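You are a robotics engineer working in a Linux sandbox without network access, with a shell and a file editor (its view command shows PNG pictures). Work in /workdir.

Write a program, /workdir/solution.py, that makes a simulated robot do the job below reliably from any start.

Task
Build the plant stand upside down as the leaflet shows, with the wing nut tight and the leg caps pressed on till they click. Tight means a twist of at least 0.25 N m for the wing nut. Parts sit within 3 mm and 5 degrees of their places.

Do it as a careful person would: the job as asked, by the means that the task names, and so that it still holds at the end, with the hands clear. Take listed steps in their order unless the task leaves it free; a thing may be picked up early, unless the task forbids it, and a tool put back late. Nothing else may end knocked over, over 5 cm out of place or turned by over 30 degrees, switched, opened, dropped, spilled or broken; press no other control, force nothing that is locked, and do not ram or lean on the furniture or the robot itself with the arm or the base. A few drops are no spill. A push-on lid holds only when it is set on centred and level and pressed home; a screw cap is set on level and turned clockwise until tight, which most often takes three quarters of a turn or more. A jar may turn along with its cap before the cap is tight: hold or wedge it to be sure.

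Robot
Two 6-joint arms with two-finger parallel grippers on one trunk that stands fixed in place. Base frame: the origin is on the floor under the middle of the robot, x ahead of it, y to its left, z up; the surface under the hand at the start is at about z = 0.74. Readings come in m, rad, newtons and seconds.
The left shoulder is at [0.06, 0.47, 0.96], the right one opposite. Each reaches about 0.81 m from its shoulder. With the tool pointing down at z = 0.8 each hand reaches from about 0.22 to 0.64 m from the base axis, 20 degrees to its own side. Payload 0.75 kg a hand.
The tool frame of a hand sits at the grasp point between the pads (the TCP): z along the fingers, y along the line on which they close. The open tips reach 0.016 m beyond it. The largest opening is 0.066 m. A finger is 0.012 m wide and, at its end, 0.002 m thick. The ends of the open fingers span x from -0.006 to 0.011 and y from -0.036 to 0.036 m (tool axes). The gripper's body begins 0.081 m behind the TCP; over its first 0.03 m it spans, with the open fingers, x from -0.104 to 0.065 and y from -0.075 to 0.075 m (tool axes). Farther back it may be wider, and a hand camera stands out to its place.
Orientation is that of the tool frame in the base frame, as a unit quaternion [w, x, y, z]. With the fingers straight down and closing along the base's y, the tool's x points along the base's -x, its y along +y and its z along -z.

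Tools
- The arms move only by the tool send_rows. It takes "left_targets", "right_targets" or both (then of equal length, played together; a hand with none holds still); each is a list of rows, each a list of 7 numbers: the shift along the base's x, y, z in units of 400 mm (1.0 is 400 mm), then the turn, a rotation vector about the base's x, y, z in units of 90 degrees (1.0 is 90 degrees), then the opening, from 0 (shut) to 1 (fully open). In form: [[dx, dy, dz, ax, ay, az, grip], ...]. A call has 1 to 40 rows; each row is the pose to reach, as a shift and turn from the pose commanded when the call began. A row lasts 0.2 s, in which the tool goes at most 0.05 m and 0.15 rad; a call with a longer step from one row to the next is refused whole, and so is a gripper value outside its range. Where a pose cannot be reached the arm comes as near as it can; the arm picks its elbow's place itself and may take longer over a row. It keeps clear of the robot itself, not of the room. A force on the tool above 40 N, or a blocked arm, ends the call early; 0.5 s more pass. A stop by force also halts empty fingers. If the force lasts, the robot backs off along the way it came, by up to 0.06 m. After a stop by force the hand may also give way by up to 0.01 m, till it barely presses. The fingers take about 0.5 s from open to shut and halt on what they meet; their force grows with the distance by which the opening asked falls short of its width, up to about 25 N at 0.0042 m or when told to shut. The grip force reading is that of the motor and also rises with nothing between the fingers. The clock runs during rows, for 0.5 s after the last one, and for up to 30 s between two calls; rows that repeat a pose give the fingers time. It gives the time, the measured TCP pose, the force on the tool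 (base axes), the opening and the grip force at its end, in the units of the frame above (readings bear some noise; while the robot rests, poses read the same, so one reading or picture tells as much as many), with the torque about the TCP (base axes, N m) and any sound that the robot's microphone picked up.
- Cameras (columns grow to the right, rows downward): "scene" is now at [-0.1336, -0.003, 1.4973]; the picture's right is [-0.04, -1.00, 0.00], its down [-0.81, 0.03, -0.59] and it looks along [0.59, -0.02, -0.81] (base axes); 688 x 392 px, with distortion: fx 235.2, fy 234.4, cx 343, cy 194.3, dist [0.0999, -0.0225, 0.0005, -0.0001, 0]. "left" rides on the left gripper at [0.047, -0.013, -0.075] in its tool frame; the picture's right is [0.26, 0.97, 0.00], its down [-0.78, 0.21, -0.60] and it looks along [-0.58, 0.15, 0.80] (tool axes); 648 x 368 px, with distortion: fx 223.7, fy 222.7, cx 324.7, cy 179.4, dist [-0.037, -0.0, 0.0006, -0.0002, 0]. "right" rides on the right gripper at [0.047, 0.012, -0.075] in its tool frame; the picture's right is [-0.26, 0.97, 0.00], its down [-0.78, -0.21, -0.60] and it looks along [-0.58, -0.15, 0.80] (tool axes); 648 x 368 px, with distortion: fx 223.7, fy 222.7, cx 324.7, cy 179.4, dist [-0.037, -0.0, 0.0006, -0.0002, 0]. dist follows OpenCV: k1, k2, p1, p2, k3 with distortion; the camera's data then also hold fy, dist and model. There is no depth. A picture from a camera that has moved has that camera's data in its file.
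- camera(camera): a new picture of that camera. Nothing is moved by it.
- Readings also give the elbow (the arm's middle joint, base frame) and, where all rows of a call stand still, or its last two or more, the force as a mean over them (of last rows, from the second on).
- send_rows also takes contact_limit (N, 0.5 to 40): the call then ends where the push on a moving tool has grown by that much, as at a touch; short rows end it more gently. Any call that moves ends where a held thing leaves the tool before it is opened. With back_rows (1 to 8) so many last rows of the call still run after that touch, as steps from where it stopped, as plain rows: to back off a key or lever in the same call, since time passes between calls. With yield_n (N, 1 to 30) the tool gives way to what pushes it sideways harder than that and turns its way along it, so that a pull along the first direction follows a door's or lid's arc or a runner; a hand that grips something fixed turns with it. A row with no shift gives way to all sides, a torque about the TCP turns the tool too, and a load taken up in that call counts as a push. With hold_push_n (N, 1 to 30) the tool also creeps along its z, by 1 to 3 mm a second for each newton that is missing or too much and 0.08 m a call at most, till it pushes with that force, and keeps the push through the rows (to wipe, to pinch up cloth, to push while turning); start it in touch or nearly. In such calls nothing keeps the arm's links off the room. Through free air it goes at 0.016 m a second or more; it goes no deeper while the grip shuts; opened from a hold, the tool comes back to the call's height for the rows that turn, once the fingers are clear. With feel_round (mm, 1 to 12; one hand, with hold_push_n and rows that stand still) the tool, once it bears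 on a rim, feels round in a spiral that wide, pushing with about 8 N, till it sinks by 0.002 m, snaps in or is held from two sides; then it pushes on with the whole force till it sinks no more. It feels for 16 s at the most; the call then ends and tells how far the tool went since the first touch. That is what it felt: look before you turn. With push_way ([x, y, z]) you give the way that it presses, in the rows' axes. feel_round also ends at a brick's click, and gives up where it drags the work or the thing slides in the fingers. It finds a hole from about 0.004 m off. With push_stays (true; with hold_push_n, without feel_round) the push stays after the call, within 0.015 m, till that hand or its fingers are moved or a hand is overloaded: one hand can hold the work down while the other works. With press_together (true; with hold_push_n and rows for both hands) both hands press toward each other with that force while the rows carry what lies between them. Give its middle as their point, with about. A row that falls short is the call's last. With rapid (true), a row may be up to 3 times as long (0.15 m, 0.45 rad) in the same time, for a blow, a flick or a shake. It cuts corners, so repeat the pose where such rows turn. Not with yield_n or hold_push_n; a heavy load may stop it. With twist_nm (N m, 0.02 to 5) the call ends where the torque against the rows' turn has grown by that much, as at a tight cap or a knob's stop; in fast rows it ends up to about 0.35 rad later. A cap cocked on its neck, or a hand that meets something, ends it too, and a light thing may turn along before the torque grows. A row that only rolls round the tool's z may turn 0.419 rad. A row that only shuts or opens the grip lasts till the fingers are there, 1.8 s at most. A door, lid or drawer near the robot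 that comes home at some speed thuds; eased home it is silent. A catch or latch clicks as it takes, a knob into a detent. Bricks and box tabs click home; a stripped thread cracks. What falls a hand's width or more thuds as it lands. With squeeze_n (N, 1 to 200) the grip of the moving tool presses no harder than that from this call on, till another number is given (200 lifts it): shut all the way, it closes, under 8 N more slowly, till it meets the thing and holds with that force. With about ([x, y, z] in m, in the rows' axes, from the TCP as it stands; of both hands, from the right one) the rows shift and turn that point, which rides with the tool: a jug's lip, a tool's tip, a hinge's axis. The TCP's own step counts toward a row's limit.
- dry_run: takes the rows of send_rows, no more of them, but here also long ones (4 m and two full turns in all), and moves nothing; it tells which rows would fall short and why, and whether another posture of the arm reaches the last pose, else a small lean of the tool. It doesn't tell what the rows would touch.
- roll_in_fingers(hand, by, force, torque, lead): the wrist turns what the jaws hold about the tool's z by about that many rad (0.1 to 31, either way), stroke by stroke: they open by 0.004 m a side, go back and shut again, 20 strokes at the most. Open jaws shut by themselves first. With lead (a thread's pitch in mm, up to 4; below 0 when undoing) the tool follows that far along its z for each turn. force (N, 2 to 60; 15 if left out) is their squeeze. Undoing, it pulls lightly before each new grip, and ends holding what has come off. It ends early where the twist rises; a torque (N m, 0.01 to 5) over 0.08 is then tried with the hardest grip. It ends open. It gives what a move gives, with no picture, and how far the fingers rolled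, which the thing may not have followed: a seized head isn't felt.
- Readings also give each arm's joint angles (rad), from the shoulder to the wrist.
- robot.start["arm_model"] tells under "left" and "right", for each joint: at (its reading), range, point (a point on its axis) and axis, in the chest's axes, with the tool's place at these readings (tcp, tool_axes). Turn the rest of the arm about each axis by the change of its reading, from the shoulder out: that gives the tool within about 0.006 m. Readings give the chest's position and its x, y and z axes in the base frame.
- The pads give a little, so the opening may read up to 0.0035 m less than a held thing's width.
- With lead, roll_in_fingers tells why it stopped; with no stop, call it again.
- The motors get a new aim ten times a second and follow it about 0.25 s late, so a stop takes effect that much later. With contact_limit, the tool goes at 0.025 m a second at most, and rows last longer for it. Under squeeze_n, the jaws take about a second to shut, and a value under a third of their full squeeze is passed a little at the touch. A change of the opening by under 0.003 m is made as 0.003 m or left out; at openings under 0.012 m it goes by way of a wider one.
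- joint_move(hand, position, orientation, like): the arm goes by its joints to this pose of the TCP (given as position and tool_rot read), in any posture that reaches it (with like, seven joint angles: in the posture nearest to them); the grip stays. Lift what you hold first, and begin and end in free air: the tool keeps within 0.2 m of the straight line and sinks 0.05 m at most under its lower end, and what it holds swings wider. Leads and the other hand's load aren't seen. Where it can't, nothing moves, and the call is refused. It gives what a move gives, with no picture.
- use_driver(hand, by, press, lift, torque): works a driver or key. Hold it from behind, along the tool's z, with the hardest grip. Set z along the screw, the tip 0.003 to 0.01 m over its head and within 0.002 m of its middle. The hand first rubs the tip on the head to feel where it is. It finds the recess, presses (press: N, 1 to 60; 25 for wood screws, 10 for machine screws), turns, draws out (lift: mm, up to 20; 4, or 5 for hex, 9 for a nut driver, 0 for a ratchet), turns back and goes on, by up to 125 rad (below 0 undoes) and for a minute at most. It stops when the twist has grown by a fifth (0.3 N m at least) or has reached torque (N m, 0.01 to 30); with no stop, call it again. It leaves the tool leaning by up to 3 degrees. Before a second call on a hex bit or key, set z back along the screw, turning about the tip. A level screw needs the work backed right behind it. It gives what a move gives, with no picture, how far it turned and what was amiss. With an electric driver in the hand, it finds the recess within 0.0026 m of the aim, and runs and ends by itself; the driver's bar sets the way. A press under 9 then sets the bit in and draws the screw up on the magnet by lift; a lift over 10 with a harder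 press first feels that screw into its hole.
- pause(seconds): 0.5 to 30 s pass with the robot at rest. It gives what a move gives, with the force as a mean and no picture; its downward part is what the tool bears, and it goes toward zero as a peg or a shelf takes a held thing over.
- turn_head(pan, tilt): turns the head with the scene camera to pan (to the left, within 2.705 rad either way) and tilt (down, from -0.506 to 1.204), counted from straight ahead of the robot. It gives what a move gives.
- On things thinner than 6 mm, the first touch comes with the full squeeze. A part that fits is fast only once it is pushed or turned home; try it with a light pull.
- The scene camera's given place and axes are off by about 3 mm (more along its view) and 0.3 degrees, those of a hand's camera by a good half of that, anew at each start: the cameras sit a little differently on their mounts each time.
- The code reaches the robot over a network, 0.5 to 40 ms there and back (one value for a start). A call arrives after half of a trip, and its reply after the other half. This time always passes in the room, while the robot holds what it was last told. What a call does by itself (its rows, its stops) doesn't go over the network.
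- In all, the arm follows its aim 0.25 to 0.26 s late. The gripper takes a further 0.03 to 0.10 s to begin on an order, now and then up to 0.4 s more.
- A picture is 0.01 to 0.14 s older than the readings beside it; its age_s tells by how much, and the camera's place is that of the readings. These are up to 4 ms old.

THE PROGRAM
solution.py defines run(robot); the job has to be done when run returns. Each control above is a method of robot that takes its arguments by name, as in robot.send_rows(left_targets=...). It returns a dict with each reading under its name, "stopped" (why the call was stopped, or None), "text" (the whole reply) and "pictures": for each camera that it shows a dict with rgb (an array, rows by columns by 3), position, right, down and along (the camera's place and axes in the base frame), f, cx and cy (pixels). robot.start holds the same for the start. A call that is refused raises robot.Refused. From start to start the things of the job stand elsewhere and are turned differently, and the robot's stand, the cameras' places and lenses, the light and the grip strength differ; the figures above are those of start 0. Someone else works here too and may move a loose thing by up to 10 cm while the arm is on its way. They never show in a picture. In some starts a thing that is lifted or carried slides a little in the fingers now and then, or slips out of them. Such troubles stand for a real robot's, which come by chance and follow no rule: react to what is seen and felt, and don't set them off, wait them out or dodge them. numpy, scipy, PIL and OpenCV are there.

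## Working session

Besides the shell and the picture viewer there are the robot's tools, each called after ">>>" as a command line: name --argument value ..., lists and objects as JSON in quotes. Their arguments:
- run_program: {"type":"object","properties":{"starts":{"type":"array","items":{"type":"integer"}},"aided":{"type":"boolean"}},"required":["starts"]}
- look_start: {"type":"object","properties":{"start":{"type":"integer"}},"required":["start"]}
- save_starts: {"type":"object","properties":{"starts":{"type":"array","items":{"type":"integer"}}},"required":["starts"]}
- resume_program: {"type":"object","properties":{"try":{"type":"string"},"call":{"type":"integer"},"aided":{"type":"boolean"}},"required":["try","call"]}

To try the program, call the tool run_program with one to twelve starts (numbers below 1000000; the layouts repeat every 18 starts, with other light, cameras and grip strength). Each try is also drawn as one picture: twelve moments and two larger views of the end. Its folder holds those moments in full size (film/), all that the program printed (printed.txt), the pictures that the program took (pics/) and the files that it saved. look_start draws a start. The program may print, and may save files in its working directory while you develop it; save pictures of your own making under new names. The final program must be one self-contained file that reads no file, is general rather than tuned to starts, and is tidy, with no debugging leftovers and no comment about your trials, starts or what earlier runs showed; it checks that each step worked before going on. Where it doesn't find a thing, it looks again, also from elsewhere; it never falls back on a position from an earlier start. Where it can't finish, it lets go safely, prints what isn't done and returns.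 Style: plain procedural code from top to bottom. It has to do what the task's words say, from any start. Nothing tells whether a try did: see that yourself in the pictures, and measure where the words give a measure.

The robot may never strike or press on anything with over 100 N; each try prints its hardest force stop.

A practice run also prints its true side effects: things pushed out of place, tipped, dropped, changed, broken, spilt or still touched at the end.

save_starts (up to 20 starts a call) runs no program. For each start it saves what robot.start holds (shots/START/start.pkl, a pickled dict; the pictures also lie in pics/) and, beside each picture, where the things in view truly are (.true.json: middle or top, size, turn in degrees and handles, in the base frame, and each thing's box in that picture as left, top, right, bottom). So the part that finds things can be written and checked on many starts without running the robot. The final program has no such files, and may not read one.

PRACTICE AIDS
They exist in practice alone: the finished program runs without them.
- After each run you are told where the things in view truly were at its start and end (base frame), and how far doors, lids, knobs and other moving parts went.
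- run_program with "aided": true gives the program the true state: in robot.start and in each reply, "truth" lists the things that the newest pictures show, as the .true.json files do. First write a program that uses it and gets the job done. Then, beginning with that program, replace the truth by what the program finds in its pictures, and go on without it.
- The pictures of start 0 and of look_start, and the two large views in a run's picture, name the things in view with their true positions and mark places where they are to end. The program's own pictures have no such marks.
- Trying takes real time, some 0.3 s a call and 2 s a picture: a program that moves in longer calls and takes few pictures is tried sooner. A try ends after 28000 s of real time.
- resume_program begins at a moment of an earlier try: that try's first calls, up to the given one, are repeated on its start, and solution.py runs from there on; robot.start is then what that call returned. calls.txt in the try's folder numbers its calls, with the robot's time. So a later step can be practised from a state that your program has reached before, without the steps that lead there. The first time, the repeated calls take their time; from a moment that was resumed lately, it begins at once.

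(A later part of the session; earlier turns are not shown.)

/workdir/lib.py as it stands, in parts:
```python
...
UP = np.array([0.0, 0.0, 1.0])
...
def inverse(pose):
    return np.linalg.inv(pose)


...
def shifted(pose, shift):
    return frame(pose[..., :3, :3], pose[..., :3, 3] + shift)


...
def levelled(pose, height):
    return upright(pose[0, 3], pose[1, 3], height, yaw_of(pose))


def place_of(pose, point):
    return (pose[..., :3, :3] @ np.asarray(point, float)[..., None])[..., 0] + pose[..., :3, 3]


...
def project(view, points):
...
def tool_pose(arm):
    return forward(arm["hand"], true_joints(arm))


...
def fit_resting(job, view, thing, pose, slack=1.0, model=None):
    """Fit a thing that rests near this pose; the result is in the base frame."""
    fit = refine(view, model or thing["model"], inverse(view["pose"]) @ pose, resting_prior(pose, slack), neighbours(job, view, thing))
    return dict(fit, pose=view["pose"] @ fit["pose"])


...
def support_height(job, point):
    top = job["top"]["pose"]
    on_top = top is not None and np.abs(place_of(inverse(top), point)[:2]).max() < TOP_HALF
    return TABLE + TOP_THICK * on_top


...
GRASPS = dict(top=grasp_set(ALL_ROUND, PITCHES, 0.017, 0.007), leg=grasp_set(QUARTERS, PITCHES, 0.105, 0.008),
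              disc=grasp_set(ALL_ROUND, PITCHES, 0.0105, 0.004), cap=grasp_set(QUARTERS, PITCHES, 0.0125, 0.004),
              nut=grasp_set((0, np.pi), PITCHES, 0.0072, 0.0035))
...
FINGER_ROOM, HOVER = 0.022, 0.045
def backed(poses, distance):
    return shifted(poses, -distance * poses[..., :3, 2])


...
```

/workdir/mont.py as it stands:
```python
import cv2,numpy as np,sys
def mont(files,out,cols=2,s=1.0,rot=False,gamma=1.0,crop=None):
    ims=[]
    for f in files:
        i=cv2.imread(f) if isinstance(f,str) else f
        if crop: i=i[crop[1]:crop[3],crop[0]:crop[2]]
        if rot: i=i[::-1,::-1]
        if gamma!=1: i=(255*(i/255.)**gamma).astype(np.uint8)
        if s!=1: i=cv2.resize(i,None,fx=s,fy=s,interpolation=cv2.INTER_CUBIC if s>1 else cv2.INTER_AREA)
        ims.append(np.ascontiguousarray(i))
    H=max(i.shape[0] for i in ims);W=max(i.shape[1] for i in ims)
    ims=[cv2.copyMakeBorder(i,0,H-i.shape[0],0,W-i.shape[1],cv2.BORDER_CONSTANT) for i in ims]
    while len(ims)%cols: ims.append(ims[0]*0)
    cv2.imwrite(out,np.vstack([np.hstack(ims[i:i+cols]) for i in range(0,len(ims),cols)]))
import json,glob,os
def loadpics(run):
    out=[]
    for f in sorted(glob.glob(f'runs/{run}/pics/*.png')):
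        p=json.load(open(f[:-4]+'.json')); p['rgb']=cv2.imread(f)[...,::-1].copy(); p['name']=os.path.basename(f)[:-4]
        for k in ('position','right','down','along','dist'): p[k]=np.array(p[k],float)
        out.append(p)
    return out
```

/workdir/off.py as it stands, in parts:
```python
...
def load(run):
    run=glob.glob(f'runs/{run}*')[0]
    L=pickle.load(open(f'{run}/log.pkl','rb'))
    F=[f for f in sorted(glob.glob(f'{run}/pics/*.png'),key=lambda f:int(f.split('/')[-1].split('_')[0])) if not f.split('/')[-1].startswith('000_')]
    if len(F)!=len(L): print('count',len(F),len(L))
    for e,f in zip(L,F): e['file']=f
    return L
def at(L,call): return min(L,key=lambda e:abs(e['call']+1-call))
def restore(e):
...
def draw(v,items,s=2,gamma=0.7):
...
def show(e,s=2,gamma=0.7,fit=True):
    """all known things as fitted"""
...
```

```bash
cd /workdir && cat src/p6_look.py src/p7_survey.py; cat off.py
```

```text
# ---------------------------------------------------------------- looking at known things

def hand_view(job, arm):
    picture = job["robot"].camera(camera=arm["hand"])["pictures"][arm["hand"]]
    view = make_view(picture, tool_pose(arm) @ arm["mount"])
    view["blind"] = finger_mask(view, arm["mount"], arm["opening"])
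    record(job, arm, picture)  #D
    return view


def scene_view(job):
    for hand in HANDS:
        park(job, job[hand])
    picture = job["robot"].camera(camera="scene")["pictures"]["scene"]
    record(job, None, picture)  #D
    return make_view(picture)


def calibrate_mount(arm, picture):
    """Find where the camera sits on the gripper from the outlines of the fingers."""
    arm["lens"] = make_view(picture)
    fit = refine(arm["lens"], finger_model(arm["opening"]), inverse(CAMERA_MOUNT[arm["hand"]]),
                 trust(0.0015, 0.0015, 0.002, 0.003, 0.003, 0.003), spreads=(8, 6, 4, 2.5, 1.5, 1))
    note("mount", round(fit["share"], 2))  #D
    if fit["share"] > 0.7:
        arm["mount"] = inverse(fit["pose"])
    return fit["share"] > 0.7


def neighbours(job, view, thing):
    """The other things, in the camera frame, as far as they can hide this one."""
    back, others = inverse(view["pose"]), []
    for other in job["things"]:
        holders = [job[hand] for hand in HANDS if job[hand]["load"] is other]
        pose = tool_pose(holders[0]) @ holders[0]["hold"] if holders else other["pose"]
        if other is not thing and pose is not None:
            others.append((other["model"]["solids"][other["kind"] == "top":], back @ pose))
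    return others


def resting_prior(pose, slack):
    """A thing at rest may be shifted and turned, but its height and tilt are nearly known."""
    axes = np.kron(np.eye(2), pose[:3, :3])
    return axes.T @ trust(0.02, 0.02, 0.003 * slack, 0.012 * slack, 0.012 * slack, 0.2) @ axes


def fit_resting(job, view, thing, pose, slack=1.0, model=None):
    """Fit a thing that rests near this pose; the result is in the base frame."""
    fit = refine(view, model or thing["model"], inverse(view["pose"]) @ pose, resting_prior(pose, slack), neighbours(job, view, thing))
    return dict(fit, pose=view["pose"] @ fit["pose"])


def convincing(fit):
    return fit["share"] > 0.66 and fit["count"] >= 25


def merit(fit):
    return fit["share"] ** 2 * fit["count"]


def search_near(job, view, thing, pose, span, turn, slack=1.0):
    """The best fit within this distance and turn of a pose."""
    yaws = np.linspace(-turn, turn, 1 + 2 * int(np.ceil(turn / (0.04 if thing["kind"] == "top" else 0.1))))
    return max((fit_resting(job, view, thing, trial, slack) for trial in sweep(view, thing["model"], pose, span, yaws)[:3]), key=merit)


def viewpoints(job, arm, target, distance, lowest):
    """Tool poses within reach from which the camera sees the target past the fingers."""
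    yaw, heading, lean = np.meshgrid(np.arange(16) * np.pi / 8, (-0.6, 0, 0.6), (0, 0.25, 0.5, 0.75, 1.0))
    outward = np.arctan2(*(target - SHOULDER[arm["hand"]])[1::-1]) + heading.ravel()
    axes = pointing_down(outward, lean.ravel()) @ about(2, yaw.ravel())
    poses = frame(axes, target - axes @ (arm["mount"][:3, 3] + distance * np.array([-0.26, 0, 0.966])))
    poses = poses[reachable(arm, poses, 0.08) & (poses[:, 2, 3] > lowest)]
    return poses[room(obstacles(job), poses, gripper_points(FULL_OPENING)) > 0.03] if len(poses) else poses


def solve_offsets(arm, sightings, top_pose):
    """The joint offsets and the top's place that best explain the sightings, and the worst misfit."""
    def misfits(values):
        top = nudged(top_pose, np.r_[values[6:8], 0, 0, 0, values[8]])
        errors = []
        for joints, seen in sightings:
            read, true = forward(arm["hand"], joints + values[:6]), top @ inverse(seen) @ inverse(arm["mount"])
            errors += [(true[:3, 3] - read[:3, 3]) / 0.0015, difference(read, true)[3:] / 0.005]
        return np.concatenate(errors + [values / (0.01, 0.02, 0.02, 0.02, 0.03, 0.07, 0.006, 0.006, 0.012)])

    values = np.zeros(9)
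    for _ in range(4):
        errors = misfits(values)
        slopes = np.array([misfits(values + step) - errors for step in 1e-5 * np.eye(9)]).T / 1e-5
        values = values - np.linalg.lstsq(slopes, errors, rcond=None)[0]
    return values[:6], nudged(top_pose, np.r_[values[6:8], 0, 0, 0, values[8]]), np.abs(misfits(values)).max()


def calibrate_arm(job, arm):
    """Look at the top from several postures and work out by how much the joints read wrong."""
    top, sightings = job["top"], []
    arm["offsets"], first_pose = np.zeros(6), top["pose"]
    poses = np.concatenate([viewpoints(job, arm, top["pose"][:3, 3], distance, 0.9) for distance in (0.26, 0.32, 0.38)])
    joints = backward(arm["hand"], poses)
    scaled = joints * (2, 2, 1, 1, 1, 0.5)
    chosen = [(np.abs(joints[:, [3, 5]]).sum(1) - joints[:, 4] + job["chance"].random(len(poses))).argmin()]
    while len(chosen) < 5:
        chosen.append(np.linalg.norm(scaled[:, None] - scaled[chosen], axis=2).min(1).argmax())
    for k in chosen[:1] + sorted(chosen[1:], key=lambda k: joints[k, 5]):
        if not reachable(arm, poses[k]):
            continue
        travel(job, arm, poses[k])
        view = hand_view(job, arm)
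        fit = search_near(job, view, top, top["pose"], 0.045, 0.16, slack=6)
        note("  calib", fit["count"], round(fit["share"], 2), end=" ")  #D
        if convincing(fit):
            sightings.append((arm["joints"], inverse(view["pose"]) @ fit["pose"]))
            arm["offsets"], top["pose"], misfit = solve_offsets(arm, sightings, first_pose)
            note(round(misfit, 1), mm(arm["offsets"]))  #D
    if len(sightings) < 3 or misfit > 6:
        arm["offsets"], top["pose"] = np.zeros(6), None
        raise Setback("the top is not where it was")
    arm["calibrated"] = True


# ---------------------------------------------------------------- finding things anywhere on the table
# Pictures are laid out on a ground grid. Patches of the right colour are tried with the models.

CELL = 0.004
GROUND = np.stack(np.meshgrid(np.arange(0.12, 1.0, CELL), np.arange(-0.72, 0.72, CELL), [TABLE], indexing="ij"), -1)[:, :, 0]
GREEN, GREY, WARM = range(3)
TINTS = np.array([(0, 0), (0.22, 0.2), (0.38, -0.25)])
PATCHES = dict(top=(WARM, 0.16, 0.02), leg=(WARM, 0.06, 0.003), disc=(GREY, 0.06, 0.003), cap=(GREY, 0.02, 0.01), nut=(GREY, 0.02, 0.008))


def ground_pixels(view, height):
    """The pixel of each grid cell at this height, and whether the picture shows it."""
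    points = apply(inverse(view["pose"]), GROUND.reshape(-1, 3) + UP * height)
    shown = in_sight(view, points, [([box_solid(TRUNK[0][0])], inverse(view["pose"]))])
    shown &= np.hypot(points[:, 0], points[:, 1]) < 1.8 * points[:, 2]
    pixels = np.where(shown[:, None], np.rint(project(view, points)), 0).astype(int).reshape(GROUND.shape[:2] + (2,))
    return (pixels[..., 1], pixels[..., 0]), shown.reshape(GROUND.shape[:2])


def colours(view):
    """Each pixel as green, grey or warm, judged against the table's own tint."""
    if "colours" not in view:
        light = np.log(cv2.GaussianBlur(view["image"], (0, 0), 0.7) + 6)
        tint = light[..., [0, 2]] - light[..., 1:2]
        pixels, shown = ground_pixels(view, 0)
        table = tint[pixels][shown & (GROUND[..., 0] < 0.8) & (tint[pixels].max(2) < -0.06)]
        tint -= np.median(table, 0) if len(table) > 100 else (-0.2, -0.22)
        view["colours"] = np.linalg.norm(tint[:, :, None] - TINTS, axis=3).argmin(2)
    return view["colours"]


def silhouettes(view, things):
    """The pixels that these things cover. The bare top counts as ground, but for its stud and pins."""
    back = inverse(view["pose"])
    corners = [apply(back @ thing["pose"], box_corners(np.add(box, (-0.003, 0.003) * 3)))
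               for thing in things if thing["pose"] is not None for box in thing["model"]["boxes"]]
    return cv2.dilate(outline_mask(view, [box for box in corners if box[:, 2].min() > 0.02]), np.ones((3, 3), np.uint8)) > 0


def find_table(job, view):
    """The outline of the green table top, as far as it is seen."""
    pixels, shown = ground_pixels(view, 0)
    green = cv2.morphologyEx((shown & (colours(view)[pixels] == GREEN)).astype(np.uint8), cv2.MORPH_OPEN, np.ones((9, 9), np.uint8))
    _, labels, stats, _ = cv2.connectedComponentsWithStats(green)
    cells = GROUND[labels == 1 + stats[1:, cv2.CC_STAT_AREA].argmax()][:, :2]
    job["table"] = prism(cv2.convexHull(cells.astype(np.float32))[:, 0], 0, 1)[:-2]


def inside_table(job, points):
    """How far points lie within the table's outline."""
    return (job["table"][:, 3] - points[..., :2] @ job["table"][:, :2].T).min(-1)


def find_fixtures(job, view):
    """The white leaflet and what else stands at the back, as stepped boxes that lean back like the leaflet."""
    pixels, shown = ground_pixels(view, 0)
    colour, light, within = colours(view)[pixels], view["image"][pixels].mean(2), shown & (inside_table(job, GROUND) > 0.02)
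    white = (colour == GREY) & (light > 1.5 * np.median(light[within & (colour == GREEN)])) & within
    white = cv2.morphologyEx(white.astype(np.uint8), cv2.MORPH_CLOSE, np.ones((11, 11), np.uint8))
    other = cv2.morphologyEx(white | (within & (colour != GREEN) & (GROUND[..., 0] > 0.74)), cv2.MORPH_OPEN, np.ones((13, 7), np.uint8))
    for outline in cv2.findContours(other, cv2.RETR_EXTERNAL, cv2.CHAIN_APPROX_SIMPLE)[0]:
        cv2.fillConvexPoly(other, cv2.convexHull(outline), 1)
    job["fixtures"] = []
    for column in range(0, GROUND.shape[1] - 10, 10):
        cells = GROUND[:, column:column + 10][other[:, column:column + 10] > 0]
        if len(cells):
            front, left, right = cells[:, 0].min(), cells[:, 1].min() - 0.01, cells[:, 1].max() + 0.01
            job["fixtures"].append(([(front + 0.018 * k, 1.1, left, right, TABLE, TABLE + 0.068 * (k + 1)) for k in range(4)], np.eye(4)))


def support_height(job, point):
    top = job["top"]["pose"]
    on_top = top is not None and np.abs(place_of(inverse(top), point)[:2]).max() < TOP_HALF
    return TABLE + TOP_THICK * on_top


def patches(job, view, kind):
    """The middles of the patches that have this kind's colour and size and belong to nothing known."""
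    colour, size, height = PATCHES[kind]
    known = [dict(thing, model=dict(boxes=thing["model"]["boxes"][thing["kind"] == "top" and colour == GREY:])) for thing in job["things"]]
    pixels, shown = ground_pixels(view, height)
    within = np.maximum(inside_table(job, GROUND), inside_table(job, GROUND + (0.1, 0, 0))) > 0.01
    cover = ((colours(view) == colour) & ~silhouettes(view, known))[pixels] & shown
    cells = int(size / CELL) | 1
    score = cv2.GaussianBlur(cv2.blur(cover.astype(np.float32), (cells, cells)), (0, 0), cells / 5)
    if size > 0.04:
        score -= 0.7 * cv2.blur(cover.astype(np.float32), (3 * cells, 3 * cells))
    else:
        score -= 1.4 * cv2.blur((cover | ~shown).astype(np.float32), (17, 17))
    score *= within & (GROUND[..., 0] < 0.76)
    found = []
    while len(found) < 8 and score.max() > 0.2:
        point = GROUND.reshape(-1, 3)[score.argmax()] + UP * height
        score[np.linalg.norm(GROUND - point, axis=2) < max(size, 0.026)] = 0
        eye = view["pose"][:3, 3]
        raised = point + (eye - point) * TOP_THICK / (eye - point)[2]
        if clearance(job["fixtures"] + [TRUNK], point[None, None])[0] > 0:
            found.append(raised if support_height(job, raised) > TABLE else point)
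    return found


def fit_patch(job, view, thing, point):
    """The best fit to a patch, in any of the ways that the thing can lie."""
    model, kind = thing["model"], thing["kind"]
    floor = TABLE + TOP_THICK if kind == "top" else support_height(job, point)
    fits = []
    for rest in RESTS[kind] if thing["dropped"] else RESTS[kind][:1]:
        pose = shifted(rest, np.r_[(point - place_of(rest, model["middle"]))[:2], floor])
        turn = model["period"] / 2 if tilt_of(rest) < 0.01 else np.pi
        fits.append(search_near(job, view, thing, pose, 0.03 if kind in ("top", "leg") else 0.014, turn, 1 + 4 * thing["dropped"]))
    return max(fits, key=merit)


def at_rest(job, thing, pose):
    """A fitted pose, set exactly level on its support if it nearly is."""
    middle = place_of(pose, thing["model"]["middle"])
    floor = TABLE + TOP_THICK if thing["kind"] == "top" else support_height(job, middle)
    return levelled(pose, floor) if tilt_of(pose) < 0.05 and abs(pose[2, 3] - floor) < 0.006 else pose


def stands_out(view, thing, pose):
    """How much of what surrounds a small thing has the colour of the table, or of the stand that it lies on."""
    inner = outline_mask(view, [apply(inverse(view["pose"]) @ pose, box_corners(box)) for box in thing["model"]["boxes"]])
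    ring = cv2.dilate(inner, np.ones((13, 13), np.uint8)) > cv2.dilate(inner, np.ones((5, 5), np.uint8))
    ground = colours(view) == GREEN if place_of(pose, thing["model"]["middle"])[2] < TABLE + TOP_THICK else colours(view) != GREY
    return (ring & ground & ~view["blind"]).sum() / max(1, ring.sum())


def find_things(job, view, kinds, farthest=np.inf):
    """Look in one picture for the things of these kinds whose places are not known."""
    for kind in kinds:
        missing = [thing for thing in job["things"] if thing["kind"] == kind and thing["pose"] is None]
        for point in patches(job, view, kind) if missing else ():
            if not missing or np.linalg.norm(point - view["pose"][:3, 3]) > farthest:
                continue
            thing = min(missing, key=lambda thing: np.linalg.norm(thing["last place"] - point))
            fit = fit_patch(job, view, thing, point)
            pose = at_rest(job, thing, fit["pose"])
            note("   patch", kind, point.round(3), fit["count"], round(fit["share"], 2), round(stands_out(view, thing, pose), 2)) if VERBOSE else 0  #D
            if not convincing(fit) or clearance(obstacles(job), place_of(pose, thing["model"]["middle"])[None, None])[0] < 0:
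                continue
            if kind not in ("cap", "nut") or stands_out(view, thing, pose) > 0.7:
                note("  found", kind, pose[:3, 3].round(3), round(np.degrees(yaw_of(pose))), "tilt", round(tilt_of(pose), 2), fit["count"], round(fit["share"], 2))  #D
                thing["pose"], missing = pose, [other for other in missing if other is not thing]


def well_seen(job, view, places):
    """Which places the picture shows from near by and with a margin all round."""
    points = apply(inverse(view["pose"]), (places[:, None] + round_edge(0, 0, 0.01, 0.022, 4)[:, :3]).reshape(-1, 3))
    seen = in_sight(view, points, neighbours(job, view, None)) & (np.linalg.norm(points, axis=1) < 0.42)
    return seen.reshape(-1, 4).all(1)


def look_toward(job, arm, target, distance, places, worth):
    """Take a picture toward the target, from where it shows most of the places that are worth seeing."""
    poses = np.concatenate([viewpoints(job, arm, target, distance + more, TABLE + 0.06) for more in (0, 0.06)])
    if len(poses) == 0:
        return None
    rays = target - place_of(poses, arm["mount"][:3, 3])
    slant = np.hypot(rays[:, 0], rays[:, 1]) / -rays[:, 2]
    effort = np.abs(backward(arm["hand"], poses) - true_joints(arm)) @ (0.3, 0.3, 0.3, 0.1, 0.1, 0.05)
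    poses = poses[np.argsort(effort + slant + job["chance"].random(len(poses)))[:20]]
    lens = dict(arm["lens"], blind=finger_mask(arm["lens"], arm["mount"], arm["opening"]))
    travel(job, arm, max(poses, key=lambda pose: worth @ well_seen(job, dict(lens, pose=pose @ arm["mount"]), places)))
    return hand_view(job, arm)


def nearer_arm(job, place):
    return job["left" if place[1] > 0 else "right"]


def find_missing(job, kinds):
    """Find the things of these kinds: round where they were last, then farther and farther off."""
    def missing():
        return [thing for thing in job["things"] if thing["kind"] in kinds and thing["pose"] is None]

    places = GROUND[::6, ::6].reshape(-1, 3)
    places = places[(np.maximum(inside_table(job, places), inside_table(job, places + (0.04, 0, 0))) > 0) & (places[:, 0] < 0.74)]
    places = places[clearance(job["fixtures"] + [TRUNK], places[:, None]) > 0.01]
    places[:, 2], unseen = [support_height(job, place) for place in places], np.ones(len(places))
    for look in range(16):
        if look == 2 and any(thing["kind"] in ("top", "leg", "disc") for thing in missing()):
            find_things(job, scene_view(job), ("top", "leg", "disc"))
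        if not missing():
            return
        spread = 0.08 if missing()[0]["seen before"] else 0.6
        worth = unseen / (1 + (np.linalg.norm(places - missing()[0]["last place"], axis=1) / spread) ** 2) ** 2
        distances = np.linalg.norm(places[:, None] - places, axis=2)
        target = places[((distances < spread / 5 + 0.02) @ worth * np.sqrt(unseen)).argmax()]
        view = look_toward(job, nearer_arm(job, target), target, 0.2 if missing()[0]["seen before"] else 0.28, places, worth)
        unseen[np.linalg.norm(places - target, axis=1) < 0.05] *= 0.5
        if view:
            find_things(job, view, list(PATCHES), 0.45)
            unseen[well_seen(job, view, places)] *= 0.15
    if missing():
        raise Setback("the %s is not to be seen" % missing()[0]["kind"])


def lose(thing, place=None):
    place = place_of(thing["pose"], thing["model"]["middle"]) if place is None else place
    thing.update({"last place": np.r_[place[:2], TABLE], "seen before": True, "pose": None})


def see_again(job, view, thing, model=None):
    """The pose of a known thing as this picture shows it. If it has moved, the plan is void."""
    fit = fit_resting(job, view, thing, thing["pose"], model=model)
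    if not convincing(fit) or fit["share"] < 0.8:
        fit = max(fit, search_near(job, view, thing, thing["pose"], 0.02, 0.3), key=merit)
    note("  see", thing["kind"], fit["count"], round(fit["share"], 2), mm(difference(thing["pose"], fit["pose"]))) if not convincing(fit) or VERBOSE else 0  #D
    if not convincing(fit):
        lose(thing)
        find_things(job, view, [thing["kind"]])
        raise Setback("the %s is not where it was" % thing["kind"])
    thing["pose"] = at_rest(job, thing, fit["pose"])
    return fit["pose"]


from lib import *
from mont import mont, loadpics
import glob, json
def load(run):
    run=glob.glob(f'runs/{run}*')[0]
    L=pickle.load(open(f'{run}/log.pkl','rb'))
    F=[f for f in sorted(glob.glob(f'{run}/pics/*.png'),key=lambda f:int(f.split('/')[-1].split('_')[0])) if not f.split('/')[-1].startswith('000_')]
    if len(F)!=len(L): print('count',len(F),len(L))
    for e,f in zip(L,F): e['file']=f
    return L
def at(L,call): return min(L,key=lambda e:abs(e['call']+1-call))
def restore(e):
    p=dict(e['picture']); p['rgb']=cv2.imread(e['file'])[...,::-1].copy()
    things=[dict(t,model=MODELS[t['kind']]) for t in e['things']]
    job=dict(things=things,fixtures=e['fixtures'],table=e['table'],built=e['built'],left=dict(load=None),right=dict(load=None),top=things[0])
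    for kind,seat in e['built']: job['top']['model']=joined_model(job['top']['model'],placed_model(MODELS[kind],seat))
    if e['arm'] is None:
        v=make_view(p); v['rgb']=p['rgb']; return job,None,v
    arm=dict(e['arm']); job[arm['hand']]=arm
    if arm['load']: arm['load']=min([t for t in things if t['kind']==arm['load']['kind'] and t['pose'] is not None],key=lambda t:np.abs(t['pose']-arm['load']['pose']).sum())
    v=make_view(p,tool_pose(arm)@arm['mount']); v['blind']=finger_mask(v,arm['mount'],arm['opening']); v['rgb']=p['rgb']; arm['lens']=make_view(p)
    return job,arm,v
def draw(v,items,s=2,gamma=0.7):
    im=cv2.resize((255*(v['rgb'][...,::-1]/255.)**gamma).astype(np.uint8),None,fx=s,fy=s,interpolation=cv2.INTER_CUBIC)
    for model,pose,others in items:
        P,uv,n=visible_edges(v,model,pose,others)
        if len(P)==0: continue
        o,st=nearest_edges(v,uv,n,1)
        for p,a,b in zip(uv,o,st):
            cv2.circle(im,(int((p[0]+.5)*s*16-8),int((p[1]+.5)*s*16-8)),14,(0,255,0) if abs(a)<1 and b>0.06 else (0,0,255),-1,cv2.LINE_AA,4)
    return im
def show(e,s=2,gamma=0.7,fit=True):
    """all known things as fitted"""
    job,arm,v=restore(e); back=inverse(v['pose']); items=[]
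    for t in job['things']:
        if arm and arm['load'] is t:
            f=refine(v,t['model'],inverse(arm['mount'])@arm['hold'],trust(.003,.003,.003,.05,.05,.03))
            items.append((t['model'],f['pose'] if fit else inverse(arm['mount'])@arm['hold'],()))
        elif t['pose'] is not None:
            items.append((t['model'],back@(fit_resting(job,v,t,t['pose'])['pose'] if fit else t['pose']),neighbours(job,v,t)))
    im=draw(v,items,s,gamma); cv2.putText(im,str(e['call']+1),(5,20),0,0.7,(0,255,255),2); return im
```

```bash
cd /workdir && cat src/p3_vision.py && python - <<'E'
from off import *
L=load('021_start84')
ims=[show(at(L,c),2,0.6) for c in (71,77)]
cv2.imwrite('v/a.png',np.vstack([im[100:600] for im in ims]))
E
```

```text
# ---------------------------------------------------------------- fitting models to pictures

def colour_step(change):
    grey = change.mean(-1)
    return np.sqrt(grey ** 2 + 3 * ((change - grey[..., None]) ** 2).sum(-1))


def make_view(picture, pose=None):
    """A picture with its lens, the camera's pose, and the pixels that show nothing of use."""
    if pose is None:
        axes = np.array([picture["right"], picture["down"], picture["along"]]).T
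        pose = frame(Rotation.from_matrix(axes).as_matrix(), picture["position"])
    image = cv2.GaussianBlur(np.asarray(picture["rgb"], np.float32), (0, 0), 0.6)
    return dict(image=image, grain=np.median(colour_step(np.diff(image[::4], axis=1))), pose=pose,
                focal=np.array([picture["f"], picture["fy"]]), centre=np.array([picture["cx"], picture["cy"]]),
                dist=np.array(picture["dist"], float), blind=np.zeros(image.shape[:2], bool))


def project(view, points):
    depth = np.maximum(points[..., 2], 1e-3)
    x, y = points[..., 0] / depth, points[..., 1] / depth
    k1, k2, p1, p2 = view["dist"][:4]
    r2 = np.minimum(x * x + y * y, 3.5)
    gain = 1 + k1 * r2 + k2 * r2 * r2
    bent = np.stack([x * gain + 2 * p1 * x * y + p2 * (r2 + 2 * x * x), y * gain + p1 * (r2 + 2 * y * y) + 2 * p2 * x * y], -1)
    return bent * view["focal"] + view["centre"]


def sample(image, pixels):
    flat = pixels.reshape(-1, 2).astype(np.float32)
    padded = np.vstack([flat, np.zeros((-len(flat) % 512, 2), np.float32)]).reshape(-1, 512, 2)
    values = cv2.remap(image, padded, None, cv2.INTER_LINEAR, borderMode=cv2.BORDER_REPLICATE)
    return values.reshape((-1,) + image.shape[2:])[:len(flat)].reshape(pixels.shape[:-1] + image.shape[2:])


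def outline_mask(view, point_sets):
    """The pixels inside the convex outline of any of these sets of points (camera frame)."""
    mask = np.zeros(view["blind"].shape, np.uint8)
    for points in point_sets:
        corners = np.clip(project(view, points) * 8, -16000, 16000).astype(np.int32)
        cv2.fillConvexPoly(mask, cv2.convexHull(corners), 1, shift=3)
    return mask


def finger_mask(view, mount, opening):
    pieces = both_fingers(FINGER_BLADE, opening) + both_fingers(FINGER_KNUCKLE, opening)
    mask = outline_mask(view, [apply(inverse(mount), piece) for piece in pieces])
    return cv2.dilate(mask, np.ones((7, 7), np.uint8)) > 0


def edge_places(edges, eye):
    """Where the edges appear from the eye: rods and bevels show their outline."""
    side = np.cross(edges[:, 3:6], eye - edges[:, :3])
    side /= np.linalg.norm(side, axis=1)[:, None] + 1e-12
    outward = edges[:, 7:]
    across = (side * outward).sum(1)
    way = np.where((np.abs(across) < 0.707)[:, None], outward, side * np.sign(across)[:, None])
    return edges[:, :3] + np.where(outward.any(1)[:, None], way, side) * edges[:, 6:7]


def hidden(points, eye, solids, shrink=0.0006):
    covered = np.zeros(len(points), bool)
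    for planes in solids:
        rate = (eye - points) @ planes[:, :3].T
        rate[np.abs(rate) < 1e-12] = 1e-12
        meet = (planes[:, 3] - shrink - points @ planes[:, :3].T) / rate
        covered |= np.maximum(np.where(rate < 0, meet, 0).max(1), 0) < np.minimum(np.where(rate > 0, meet, 1).min(1), 1)
    return covered


def in_sight(view, points, others):
    """Which points (camera frame) are in the picture and behind neither a finger nor another thing."""
    pixels = project(view, points)
    height, width = view["blind"].shape
    seen = (points[:, 2] > 0.02) & np.all((pixels > 2) & (pixels < (width - 3, height - 3)), axis=1)
    seen[seen] = ~view["blind"][pixels[seen, 1].astype(int), pixels[seen, 0].astype(int)]
    for solids, pose in others:
        back = inverse(pose)
        seen[seen] = ~hidden(apply(back, points[seen]), back[:3, 3], solids, -0.001)
    return seen


def visible_edges(view, model, pose, others=()):
    """Model points, pixels and picture normals of the edges in sight; poses are in the camera frame."""
    eye = inverse(pose)[:3, 3]
    points = edge_places(model["edges"], eye)
    seen = in_sight(view, apply(pose, points), others)
    seen[seen] = ~hidden(points[seen], eye, model["solids"])
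    points, ways = points[seen], model["edges"][seen, 3:6]
    placed = apply(pose, points)
    pixels = project(view, placed)
    along = project(view, apply(pose, points + 1e-4 * ways)) - pixels
    length = np.linalg.norm(along, axis=1)
    keep = length > 0.25e-4 * view["focal"][0] / placed[:, 2]
    return points[keep], pixels[keep], along[keep][:, ::-1] * [-1, 1] / length[keep, None]


def nearest_edges(view, pixels, normals, spread):
    """Offset and strength of the likeliest edge along each normal."""
    reach = 2 * int(2 * spread + 1) + 2
    steps = np.arange(-reach, reach + 1) * 0.5
    sideways = np.array([-1.0, 0.0, 1.0])[:, None] * (normals[:, None, None, ::-1] * [1, -1])
    colours = sample(view["image"], pixels[:, None, None] + steps[:, None, None] * normals[:, None, None] + sideways).mean(2)
    strength = (colour_step(colours[:, 2:] - colours[:, :-2]) - view["grain"]) / (colours.mean((1, 2))[:, None] * 0.5 + 20)
    before, here, after = strength[:, :-2], strength[:, 1:-1], strength[:, 2:]
    peak = (here > before) & (here >= after) & (here > 0.015)
    offset = np.where(peak, steps[2:-2] + 0.25 * (before - after) / np.minimum(before - 2 * here + after, -1e-9), 0)
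    strength = np.where(peak, here, 0)
    best = np.arange(len(pixels)), (np.minimum(strength, 0.6) * np.exp(-0.5 * (offset / spread) ** 2)).argmax(1)
    return offset[best], strength[best]


def edge_slopes(view, pose, points, normals):
    """How each edge moves in the picture with a nudge of the pose."""
    placed = apply(pose, points)
    pixels = project(view, placed)
    shift = np.stack([((project(view, placed + 1e-5 * pose[:3, k]) - pixels) * normals).sum(1) / 1e-5 for k in range(3)], 1)
    return np.c_[shift, np.cross(points, shift)]


def trust(*spreads):
    return np.diag(1 / np.array(spreads, float) ** 2)


def refine(view, model, pose, prior, others=(), spreads=(6, 4, 2.5, 1.5, 1, 1), expected=None):
    """Pull a model's pose (camera frame) onto the edges; the prior holds it to the expected pose."""
    expected = pose if expected is None else expected
    for spread in spreads:
        points, pixels, normals = visible_edges(view, model, pose, others)
        if len(points) < 8:
            return dict(pose=expected, count=0, share=0.0, weight=np.zeros((6, 6)))
        offset, strength = nearest_edges(view, pixels, normals, spread)
        slopes = edge_slopes(view, pose, points, normals)
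        pull, step = prior @ difference(expected, pose), np.zeros(6)
        for width in (2 * spread, spread, 0.6 * spread, 0.6 * spread):
            weights = np.minimum(strength / 0.2, 1) / (1 + ((offset - slopes @ step) / width) ** 2) ** 2 / max(0.5, spread / 4) ** 2
            weight = slopes.T @ (slopes * weights[:, None])
            step = np.linalg.solve(weight + prior, slopes.T @ (weights * offset) - pull)
        pose = nudged(pose, step)
    met = (np.abs(offset - slopes @ step) < 1) & (strength > 0.025)
    return dict(pose=pose, count=int(met.sum()), share=met.mean(), weight=weight)


def edge_maps(view, blur):
    """Blurred edge strength of the picture, one map for each of eight directions."""
    if blur not in view:
        grey = view["image"].mean(2)
        layers = np.dstack([grey, (view["image"] - grey[..., None]) * 1.73])
        dx, dy = cv2.Sobel(layers, cv2.CV_32F, 1, 0) / 8, cv2.Sobel(layers, cv2.CV_32F, 0, 1) / 8
        xx, xy, yy = (dx * dx).sum(2), (dx * dy).sum(2), (dy * dy).sum(2)
        angle = 0.5 * np.arctan2(2 * xy, xx - yy)
        strength = np.clip((np.sqrt(xx + yy) / (cv2.GaussianBlur(grey, (0, 0), 2) * 0.5 + 20) - 0.03) / 0.2, 0, 1)
        strength[view["blind"]] = 0
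        maps = [blur * cv2.GaussianBlur((strength * np.cos(angle - k * np.pi / 8) ** 8).astype(np.float32), (0, 0), blur) for k in range(8)]
        maps = np.array([layer - 0.7 * cv2.GaussianBlur(layer, (0, 0), 3 * blur + 3) for layer in maps])
        maps[:, view["blind"]] = maps[:, [0, -1]] = maps[:, :, [0, -1]] = 0
        view[blur] = maps
    return view[blur]


def sweep(view, model, pose, span, yaws, blur=2):
    """Slide and turn a model over the table round a pose; gives the poses that meet most edges, best first."""
    maps, back = edge_maps(view, blur), inverse(view["pose"])
    step = 1.3 * blur * np.linalg.norm(pose[:3, 3] - view["pose"][:3, 3]) / view["focal"][0]
    line = np.arange(-np.ceil(span / step), np.ceil(span / step) + 1) * step
    shifts = np.stack(np.meshgrid(line, line, [0]), -1).reshape(-1, 3)
    edges, found = model["edges"][::max(1, len(model["edges"]) // 200)], []
    for yaw in yaws:
        trial = turned(pose, yaw, model["middle"])
        seen = back @ trial
        eye = inverse(seen)[:3, 3]
        points = edge_places(edges, eye)
        free = ~hidden(points, eye, model["solids"])
        placed = apply(seen, points[free])
        along = project(view, apply(seen, points[free] + 1e-4 * edges[free, 3:6])) - project(view, placed)
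        direction = np.round(np.arctan2(along[:, 0], -along[:, 1]) / (np.pi / 8)).astype(int) % 8
        pixels = np.rint(project(view, placed + (shifts @ back[:3, :3].T)[:, None]))
        pixels = np.clip(pixels, 0, (maps.shape[2] - 1, maps.shape[1] - 1)).astype(int)
        scores = maps[direction, pixels[..., 1], pixels[..., 0]].mean(1)
        found.append((scores.max(), shifted(trial, shifts[scores.argmax()])))
    return [trial for _, trial in sorted(found, key=lambda entry: -entry[0])]
```

View /workdir/v/a.png

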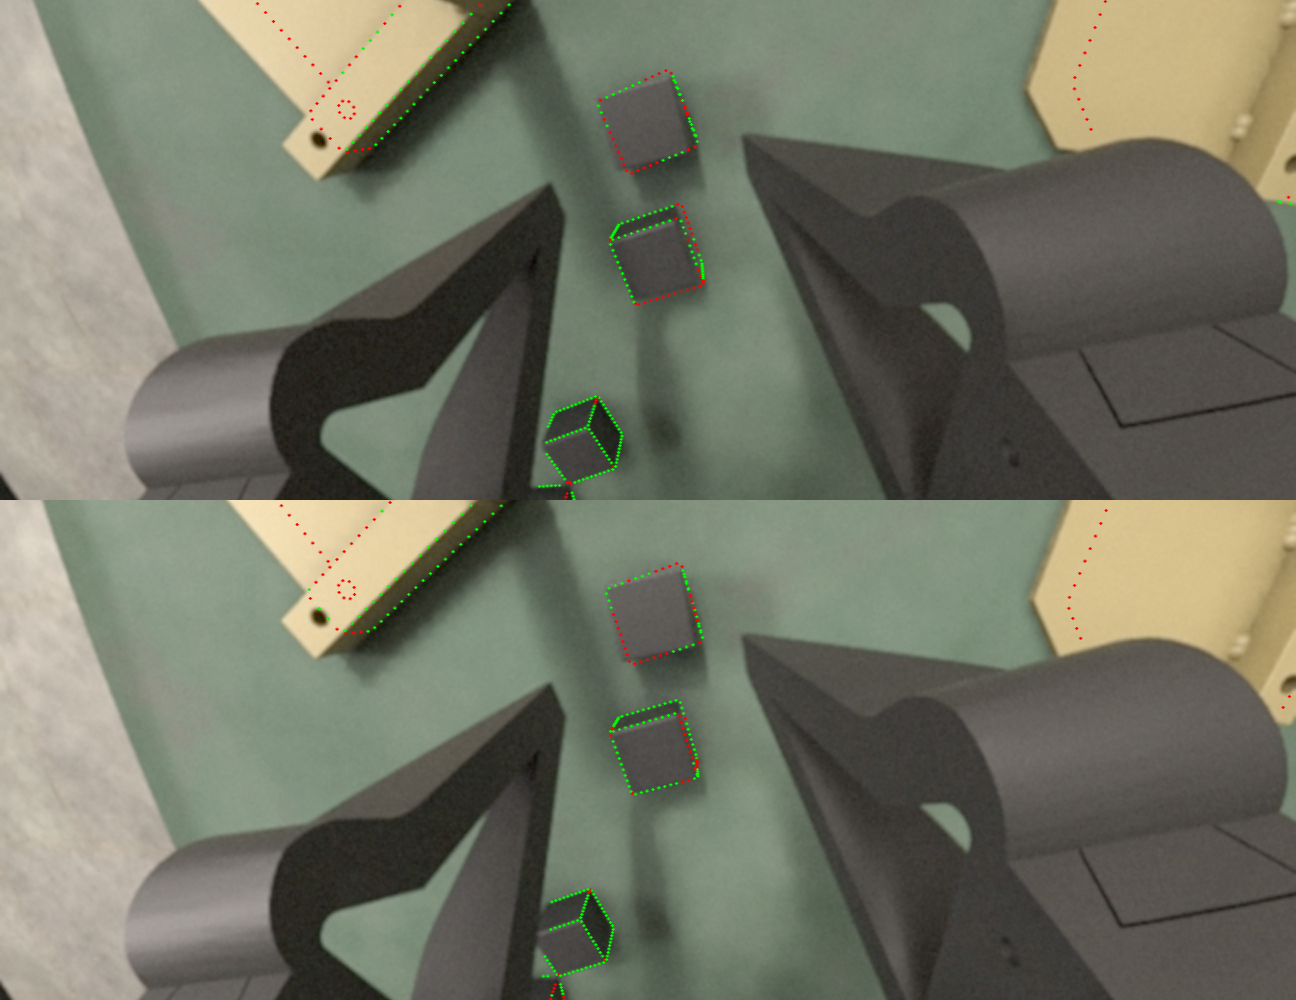

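```bash
cd /workdir && grep -n -A22 "def cap_model" src/p2_models.py; grep -n "^CAP_\|CAP_HEIGHT =" src/p2_models.py; cat > t19.py <<'E'
from off import *
for s in (72,73,74,75,77,78,79,80,82,84,85,88):
    L=load(f'021_start{s}'); out={}
    for e in L:
        if not e['arm'] or e['arm']['load'] or not e['arm']['calibrated']: continue
        arm=e['arm']; tp=tool_pose(arm)
        for i,t in enumerate(e['things']):
            if t['pose'] is None or t['kind']=='top' or t['pose'][2,3]>0.77: continue
            G=GRASPS[t['kind']]; d=np.linalg.norm(backed(t['pose']@G,HOVER)[:,:3,3]-tp[:3,3],axis=1).min()
            if d<0.008 and len(out.get(t['kind'],[]))<5:
                job,a,v=restore(e); t=job['things'][i]; p=levelled(t['pose'],support_height(job,t['pose'][:3,3]))
                f0=fit_resting(job,v,t,p)
                f=max((fit_resting(job,v,t,shifted(p,(p[:3,3]-v['pose'][:3,3])*k),3) for k in (-0.04,0,0.04,0.08)),key=merit)
                out.setdefault(t['kind'],[]).append('%.1f(%.2f/%.2f)'%(1000*(f['pose'][2,3]-p[2,3]),f['share'],f0['share']))
    print(s,*[k+': '+' '.join(v) for k,v in out.items() if k in('cap','leg')],sep=' | ')
E
python t19.py
```

```text
138:def cap_model():
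139-    box = centred_box(0.0115, 0.0115, 0, CAP_HEIGHT)
140-    mouth = [straight_edge(turn @ (0.0085, -0.0085, 0), turn @ (0.0085, 0.0085, 0), 0.002) for turn in about(2, np.arange(4) * np.pi / 2)]
141-    edges = block_edges(0.0115, 0, CAP_HEIGHT, 0.002, 0.0002, 0.002) + mouth
142-    return make_model(edges, [box_solid(box)], [box], np.pi / 2, (0, 0, CAP_HEIGHT / 2))
143-
144-
145-def box_corners(box):
146-    return np.stack(np.meshgrid(box[:2], box[2:4], box[4:]), -1).reshape(-1, 3)
147-
148-
149-def placed_model(model, pose):
150-    """The model of a part in the frame of the stand."""
151-    axes, edges = pose[:3, :3].T, model["edges"]
152-    edges = np.c_[apply(pose, edges[:, :3]), edges[:, 3:6] @ axes, edges[:, 6], edges[:, 7:] @ axes]
153-    solids = [np.c_[planes[:, :3] @ axes, planes[:, 3] + planes[:, :3] @ axes @ pose[:3, 3]] for planes in model["solids"]]
154-    corners = [apply(pose, box_corners(box)) for box in model["boxes"]]
155-    return dict(model, edges=edges, solids=solids, boxes=[tuple(np.c_[box.min(0), box.max(0)].ravel()) for box in corners])
156-
157-
158-def joined_model(model, part):
159-    return dict(model, edges=np.vstack([model["edges"], part["edges"]]), solids=model["solids"] + part["solids"],
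160-                boxes=model["boxes"] + part["boxes"])
7:HUB_HEIGHT, CAP_HEIGHT = 0.0157, 0.0207
72 | leg: 5.7(0.85/0.85) 5.6(0.90/0.89) 8.1(0.87/0.87) 3.0(0.90/0.90) | cap: 2.1(0.95/0.88) 5.8(0.97/0.97) 2.0(0.84/0.80) 5.0(0.99/0.98)
73 | leg: 0.8(0.91/0.91) 0.8(0.83/0.82) 0.5(0.97/0.97) 1.4(0.90/0.89) | cap: -4.8(0.87/0.65) -1.3(0.94/0.96) -2.9(0.96/0.92) -2.0(0.92/0.95) 1.1(0.94/0.94)
74 | leg: 0.6(0.90/0.90) 1.0(0.92/0.92) 1.8(0.99/0.99) 1.8(0.95/0.94) 1.3(0.93/0.93) | cap: -0.5(0.98/0.98) -1.9(0.97/0.97) -2.2(0.97/0.97) -2.2(1.00/1.00) 0.1(0.97/0.96)
75 | leg: 0.3(0.88/0.88) 0.4(0.84/0.84) -0.7(0.89/0.89) -0.7(0.88/0.89) 1.2(0.88/0.88) | cap: -2.3(0.96/0.93) 4.6(0.96/1.00) 2.1(0.98/0.97) 0.1(0.94/0.95) -1.1(0.97/0.97)
77 | cap: -5.7(1.00/0.93) 0.9(0.88/0.93) -0.7(0.99/0.99) -0.6(0.97/0.97) 1.5(0.98/0.98) | leg: 22.5(0.17/0.13) 2.4(0.87/0.86) 2.9(0.95/0.95) 3.3(0.87/0.86) 2.3(0.96/0.96)
78 | cap: -15.4(0.99/0.85) | leg: -2.9(0.81/0.81) -3.6(0.83/0.82) -3.4(0.85/0.85) -5.8(0.86/0.86) -5.5(0.89/0.89)
79 | cap: -2.3(0.93/0.93) -2.0(0.95/0.95) -1.5(0.94/0.95) -1.3(1.00/1.00) -1.3(1.00/1.00) | leg: 2.6(0.43/0.46) 1.3(0.96/0.95) 9.1(0.60/0.61) 14.6(0.53/0.21)
80 | cap: 2.6(0.98/0.88) 0.1(1.00/0.90) -0.4(0.96/0.96) -0.6(0.97/0.98) 0.5(0.98/0.97) | leg: 2.1(0.98/0.98) 2.3(0.99/0.99) 2.0(0.95/0.96) 2.4(0.97/0.97) 1.2(0.91/0.87)
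82 | leg: -4.2(0.98/0.98) -4.4(0.96/0.91) -4.4(0.96/0.95) | cap: -6.1(1.00/1.00) -7.5(0.99/0.98)
84 | cap: -7.5(0.60/0.53) -10.1(0.85/0.53) 0.6(0.85/0.80) 1.1(0.67/0.69) 0.8(0.55/0.58)
85 | cap: 4.8(0.95/0.96) -1.9(0.90/0.94) -1.7(0.94/0.95) -3.3(0.97/0.96) 0.9(0.98/0.97) | leg: 1.8(0.99/0.99) 1.6(0.97/0.95) -0.6(0.87/0.87) 1.8(0.87/0.87) 0.9(0.99/0.99)
88 | cap: -1.7(0.89/0.92) -1.3(0.97/0.95) -0.2(0.95/0.93) -0.8(0.96/0.96) 14.8(0.85/0.92) | leg: 3.9(0.76/0.76) -0.1(0.88/0.82) 0.4(0.98/0.97) -16.8(0.10/0.05) -0.6(0.89/0.88)
```

```bash
cd /workdir && grep -n -A14 "def block_edges" src/p2_models.py; cat > t20.py <<'E'
from off import *
ims=[]
for s,c in ((84,71),(84,77),(78,60),(82,99),(85,None),(73,None)):
    L=load(f'021_start{s}')
    for e in ([at(L,c)] if c else L):
        if not e['arm'] or e['arm']['load']: continue
        tp=tool_pose(e['arm']); C=[(np.linalg.norm(backed(t['pose']@GRASPS['cap'],HOVER)[:,:3,3]-tp[:3,3],axis=1).min(),i) for i,t in enumerate(e['things']) if t['kind']=='cap' and t['pose'] is not None]
        if C and (c or min(C)[0]<0.008): break
    job,a,v=restore(e); t=job['things'][min(C)[1]]; p=levelled(t['pose'],support_height(job,t['pose'][:3,3]))
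    f=max((fit_resting(job,v,t,shifted(p,(p[:3,3]-v['pose'][:3,3])*k),3) for k in (-0.04,0,0.04,0.08)),key=merit)
    P=inverse(v['pose'])@f['pose']; u=project(v,place_of(P,UP*.015)).astype(int)
    im=draw(v,[(t['model'],P,())],5,0.6)[u[1]*5-190:u[1]*5+190,u[0]*5-190:u[0]*5+190]; cv2.putText(im,'%d %.1f'%(s,1000*(f['pose'][2,3]-p[2,3])),(5,20),0,0.7,(0,255,255),2); ims.append(im)
cv2.imwrite('v/a.png',np.vstack([np.hstack(ims[:3]),np.hstack(ims[3:])]))
E
python t20.py
```

```text
31:def block_edges(half, low, high, spacing, bevel, low_spacing):
32-    edges = []
33-    for turn in about(2, np.arange(4) * np.pi / 2):
34-        inner = half - bevel
35-        edges += [straight_edge(turn @ (half, -inner, high), turn @ (half, inner, high), spacing, turn @ (1, 0, 1), bevel),
36-                  straight_edge(turn @ (half, -inner, low), turn @ (half, inner, low), low_spacing, turn @ (1, 0, -1), bevel),
37-                  straight_edge(turn @ (half, half, low + bevel), turn @ (half, half, high - bevel), spacing, turn @ (1, 1, 0), bevel)]
38-    return edges
39-
40-
41-def prism(outline, low, high):
42-    """Planes (normal, distance) of an upright prism over a convex, anticlockwise outline."""
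43-    outline = np.array(outline, float)
44-    side = np.roll(outline, -1, 0) - outline
45-    normal = side[:, ::-1] * [1, -1] / np.linalg.norm(side, axis=1)[:, None]
```

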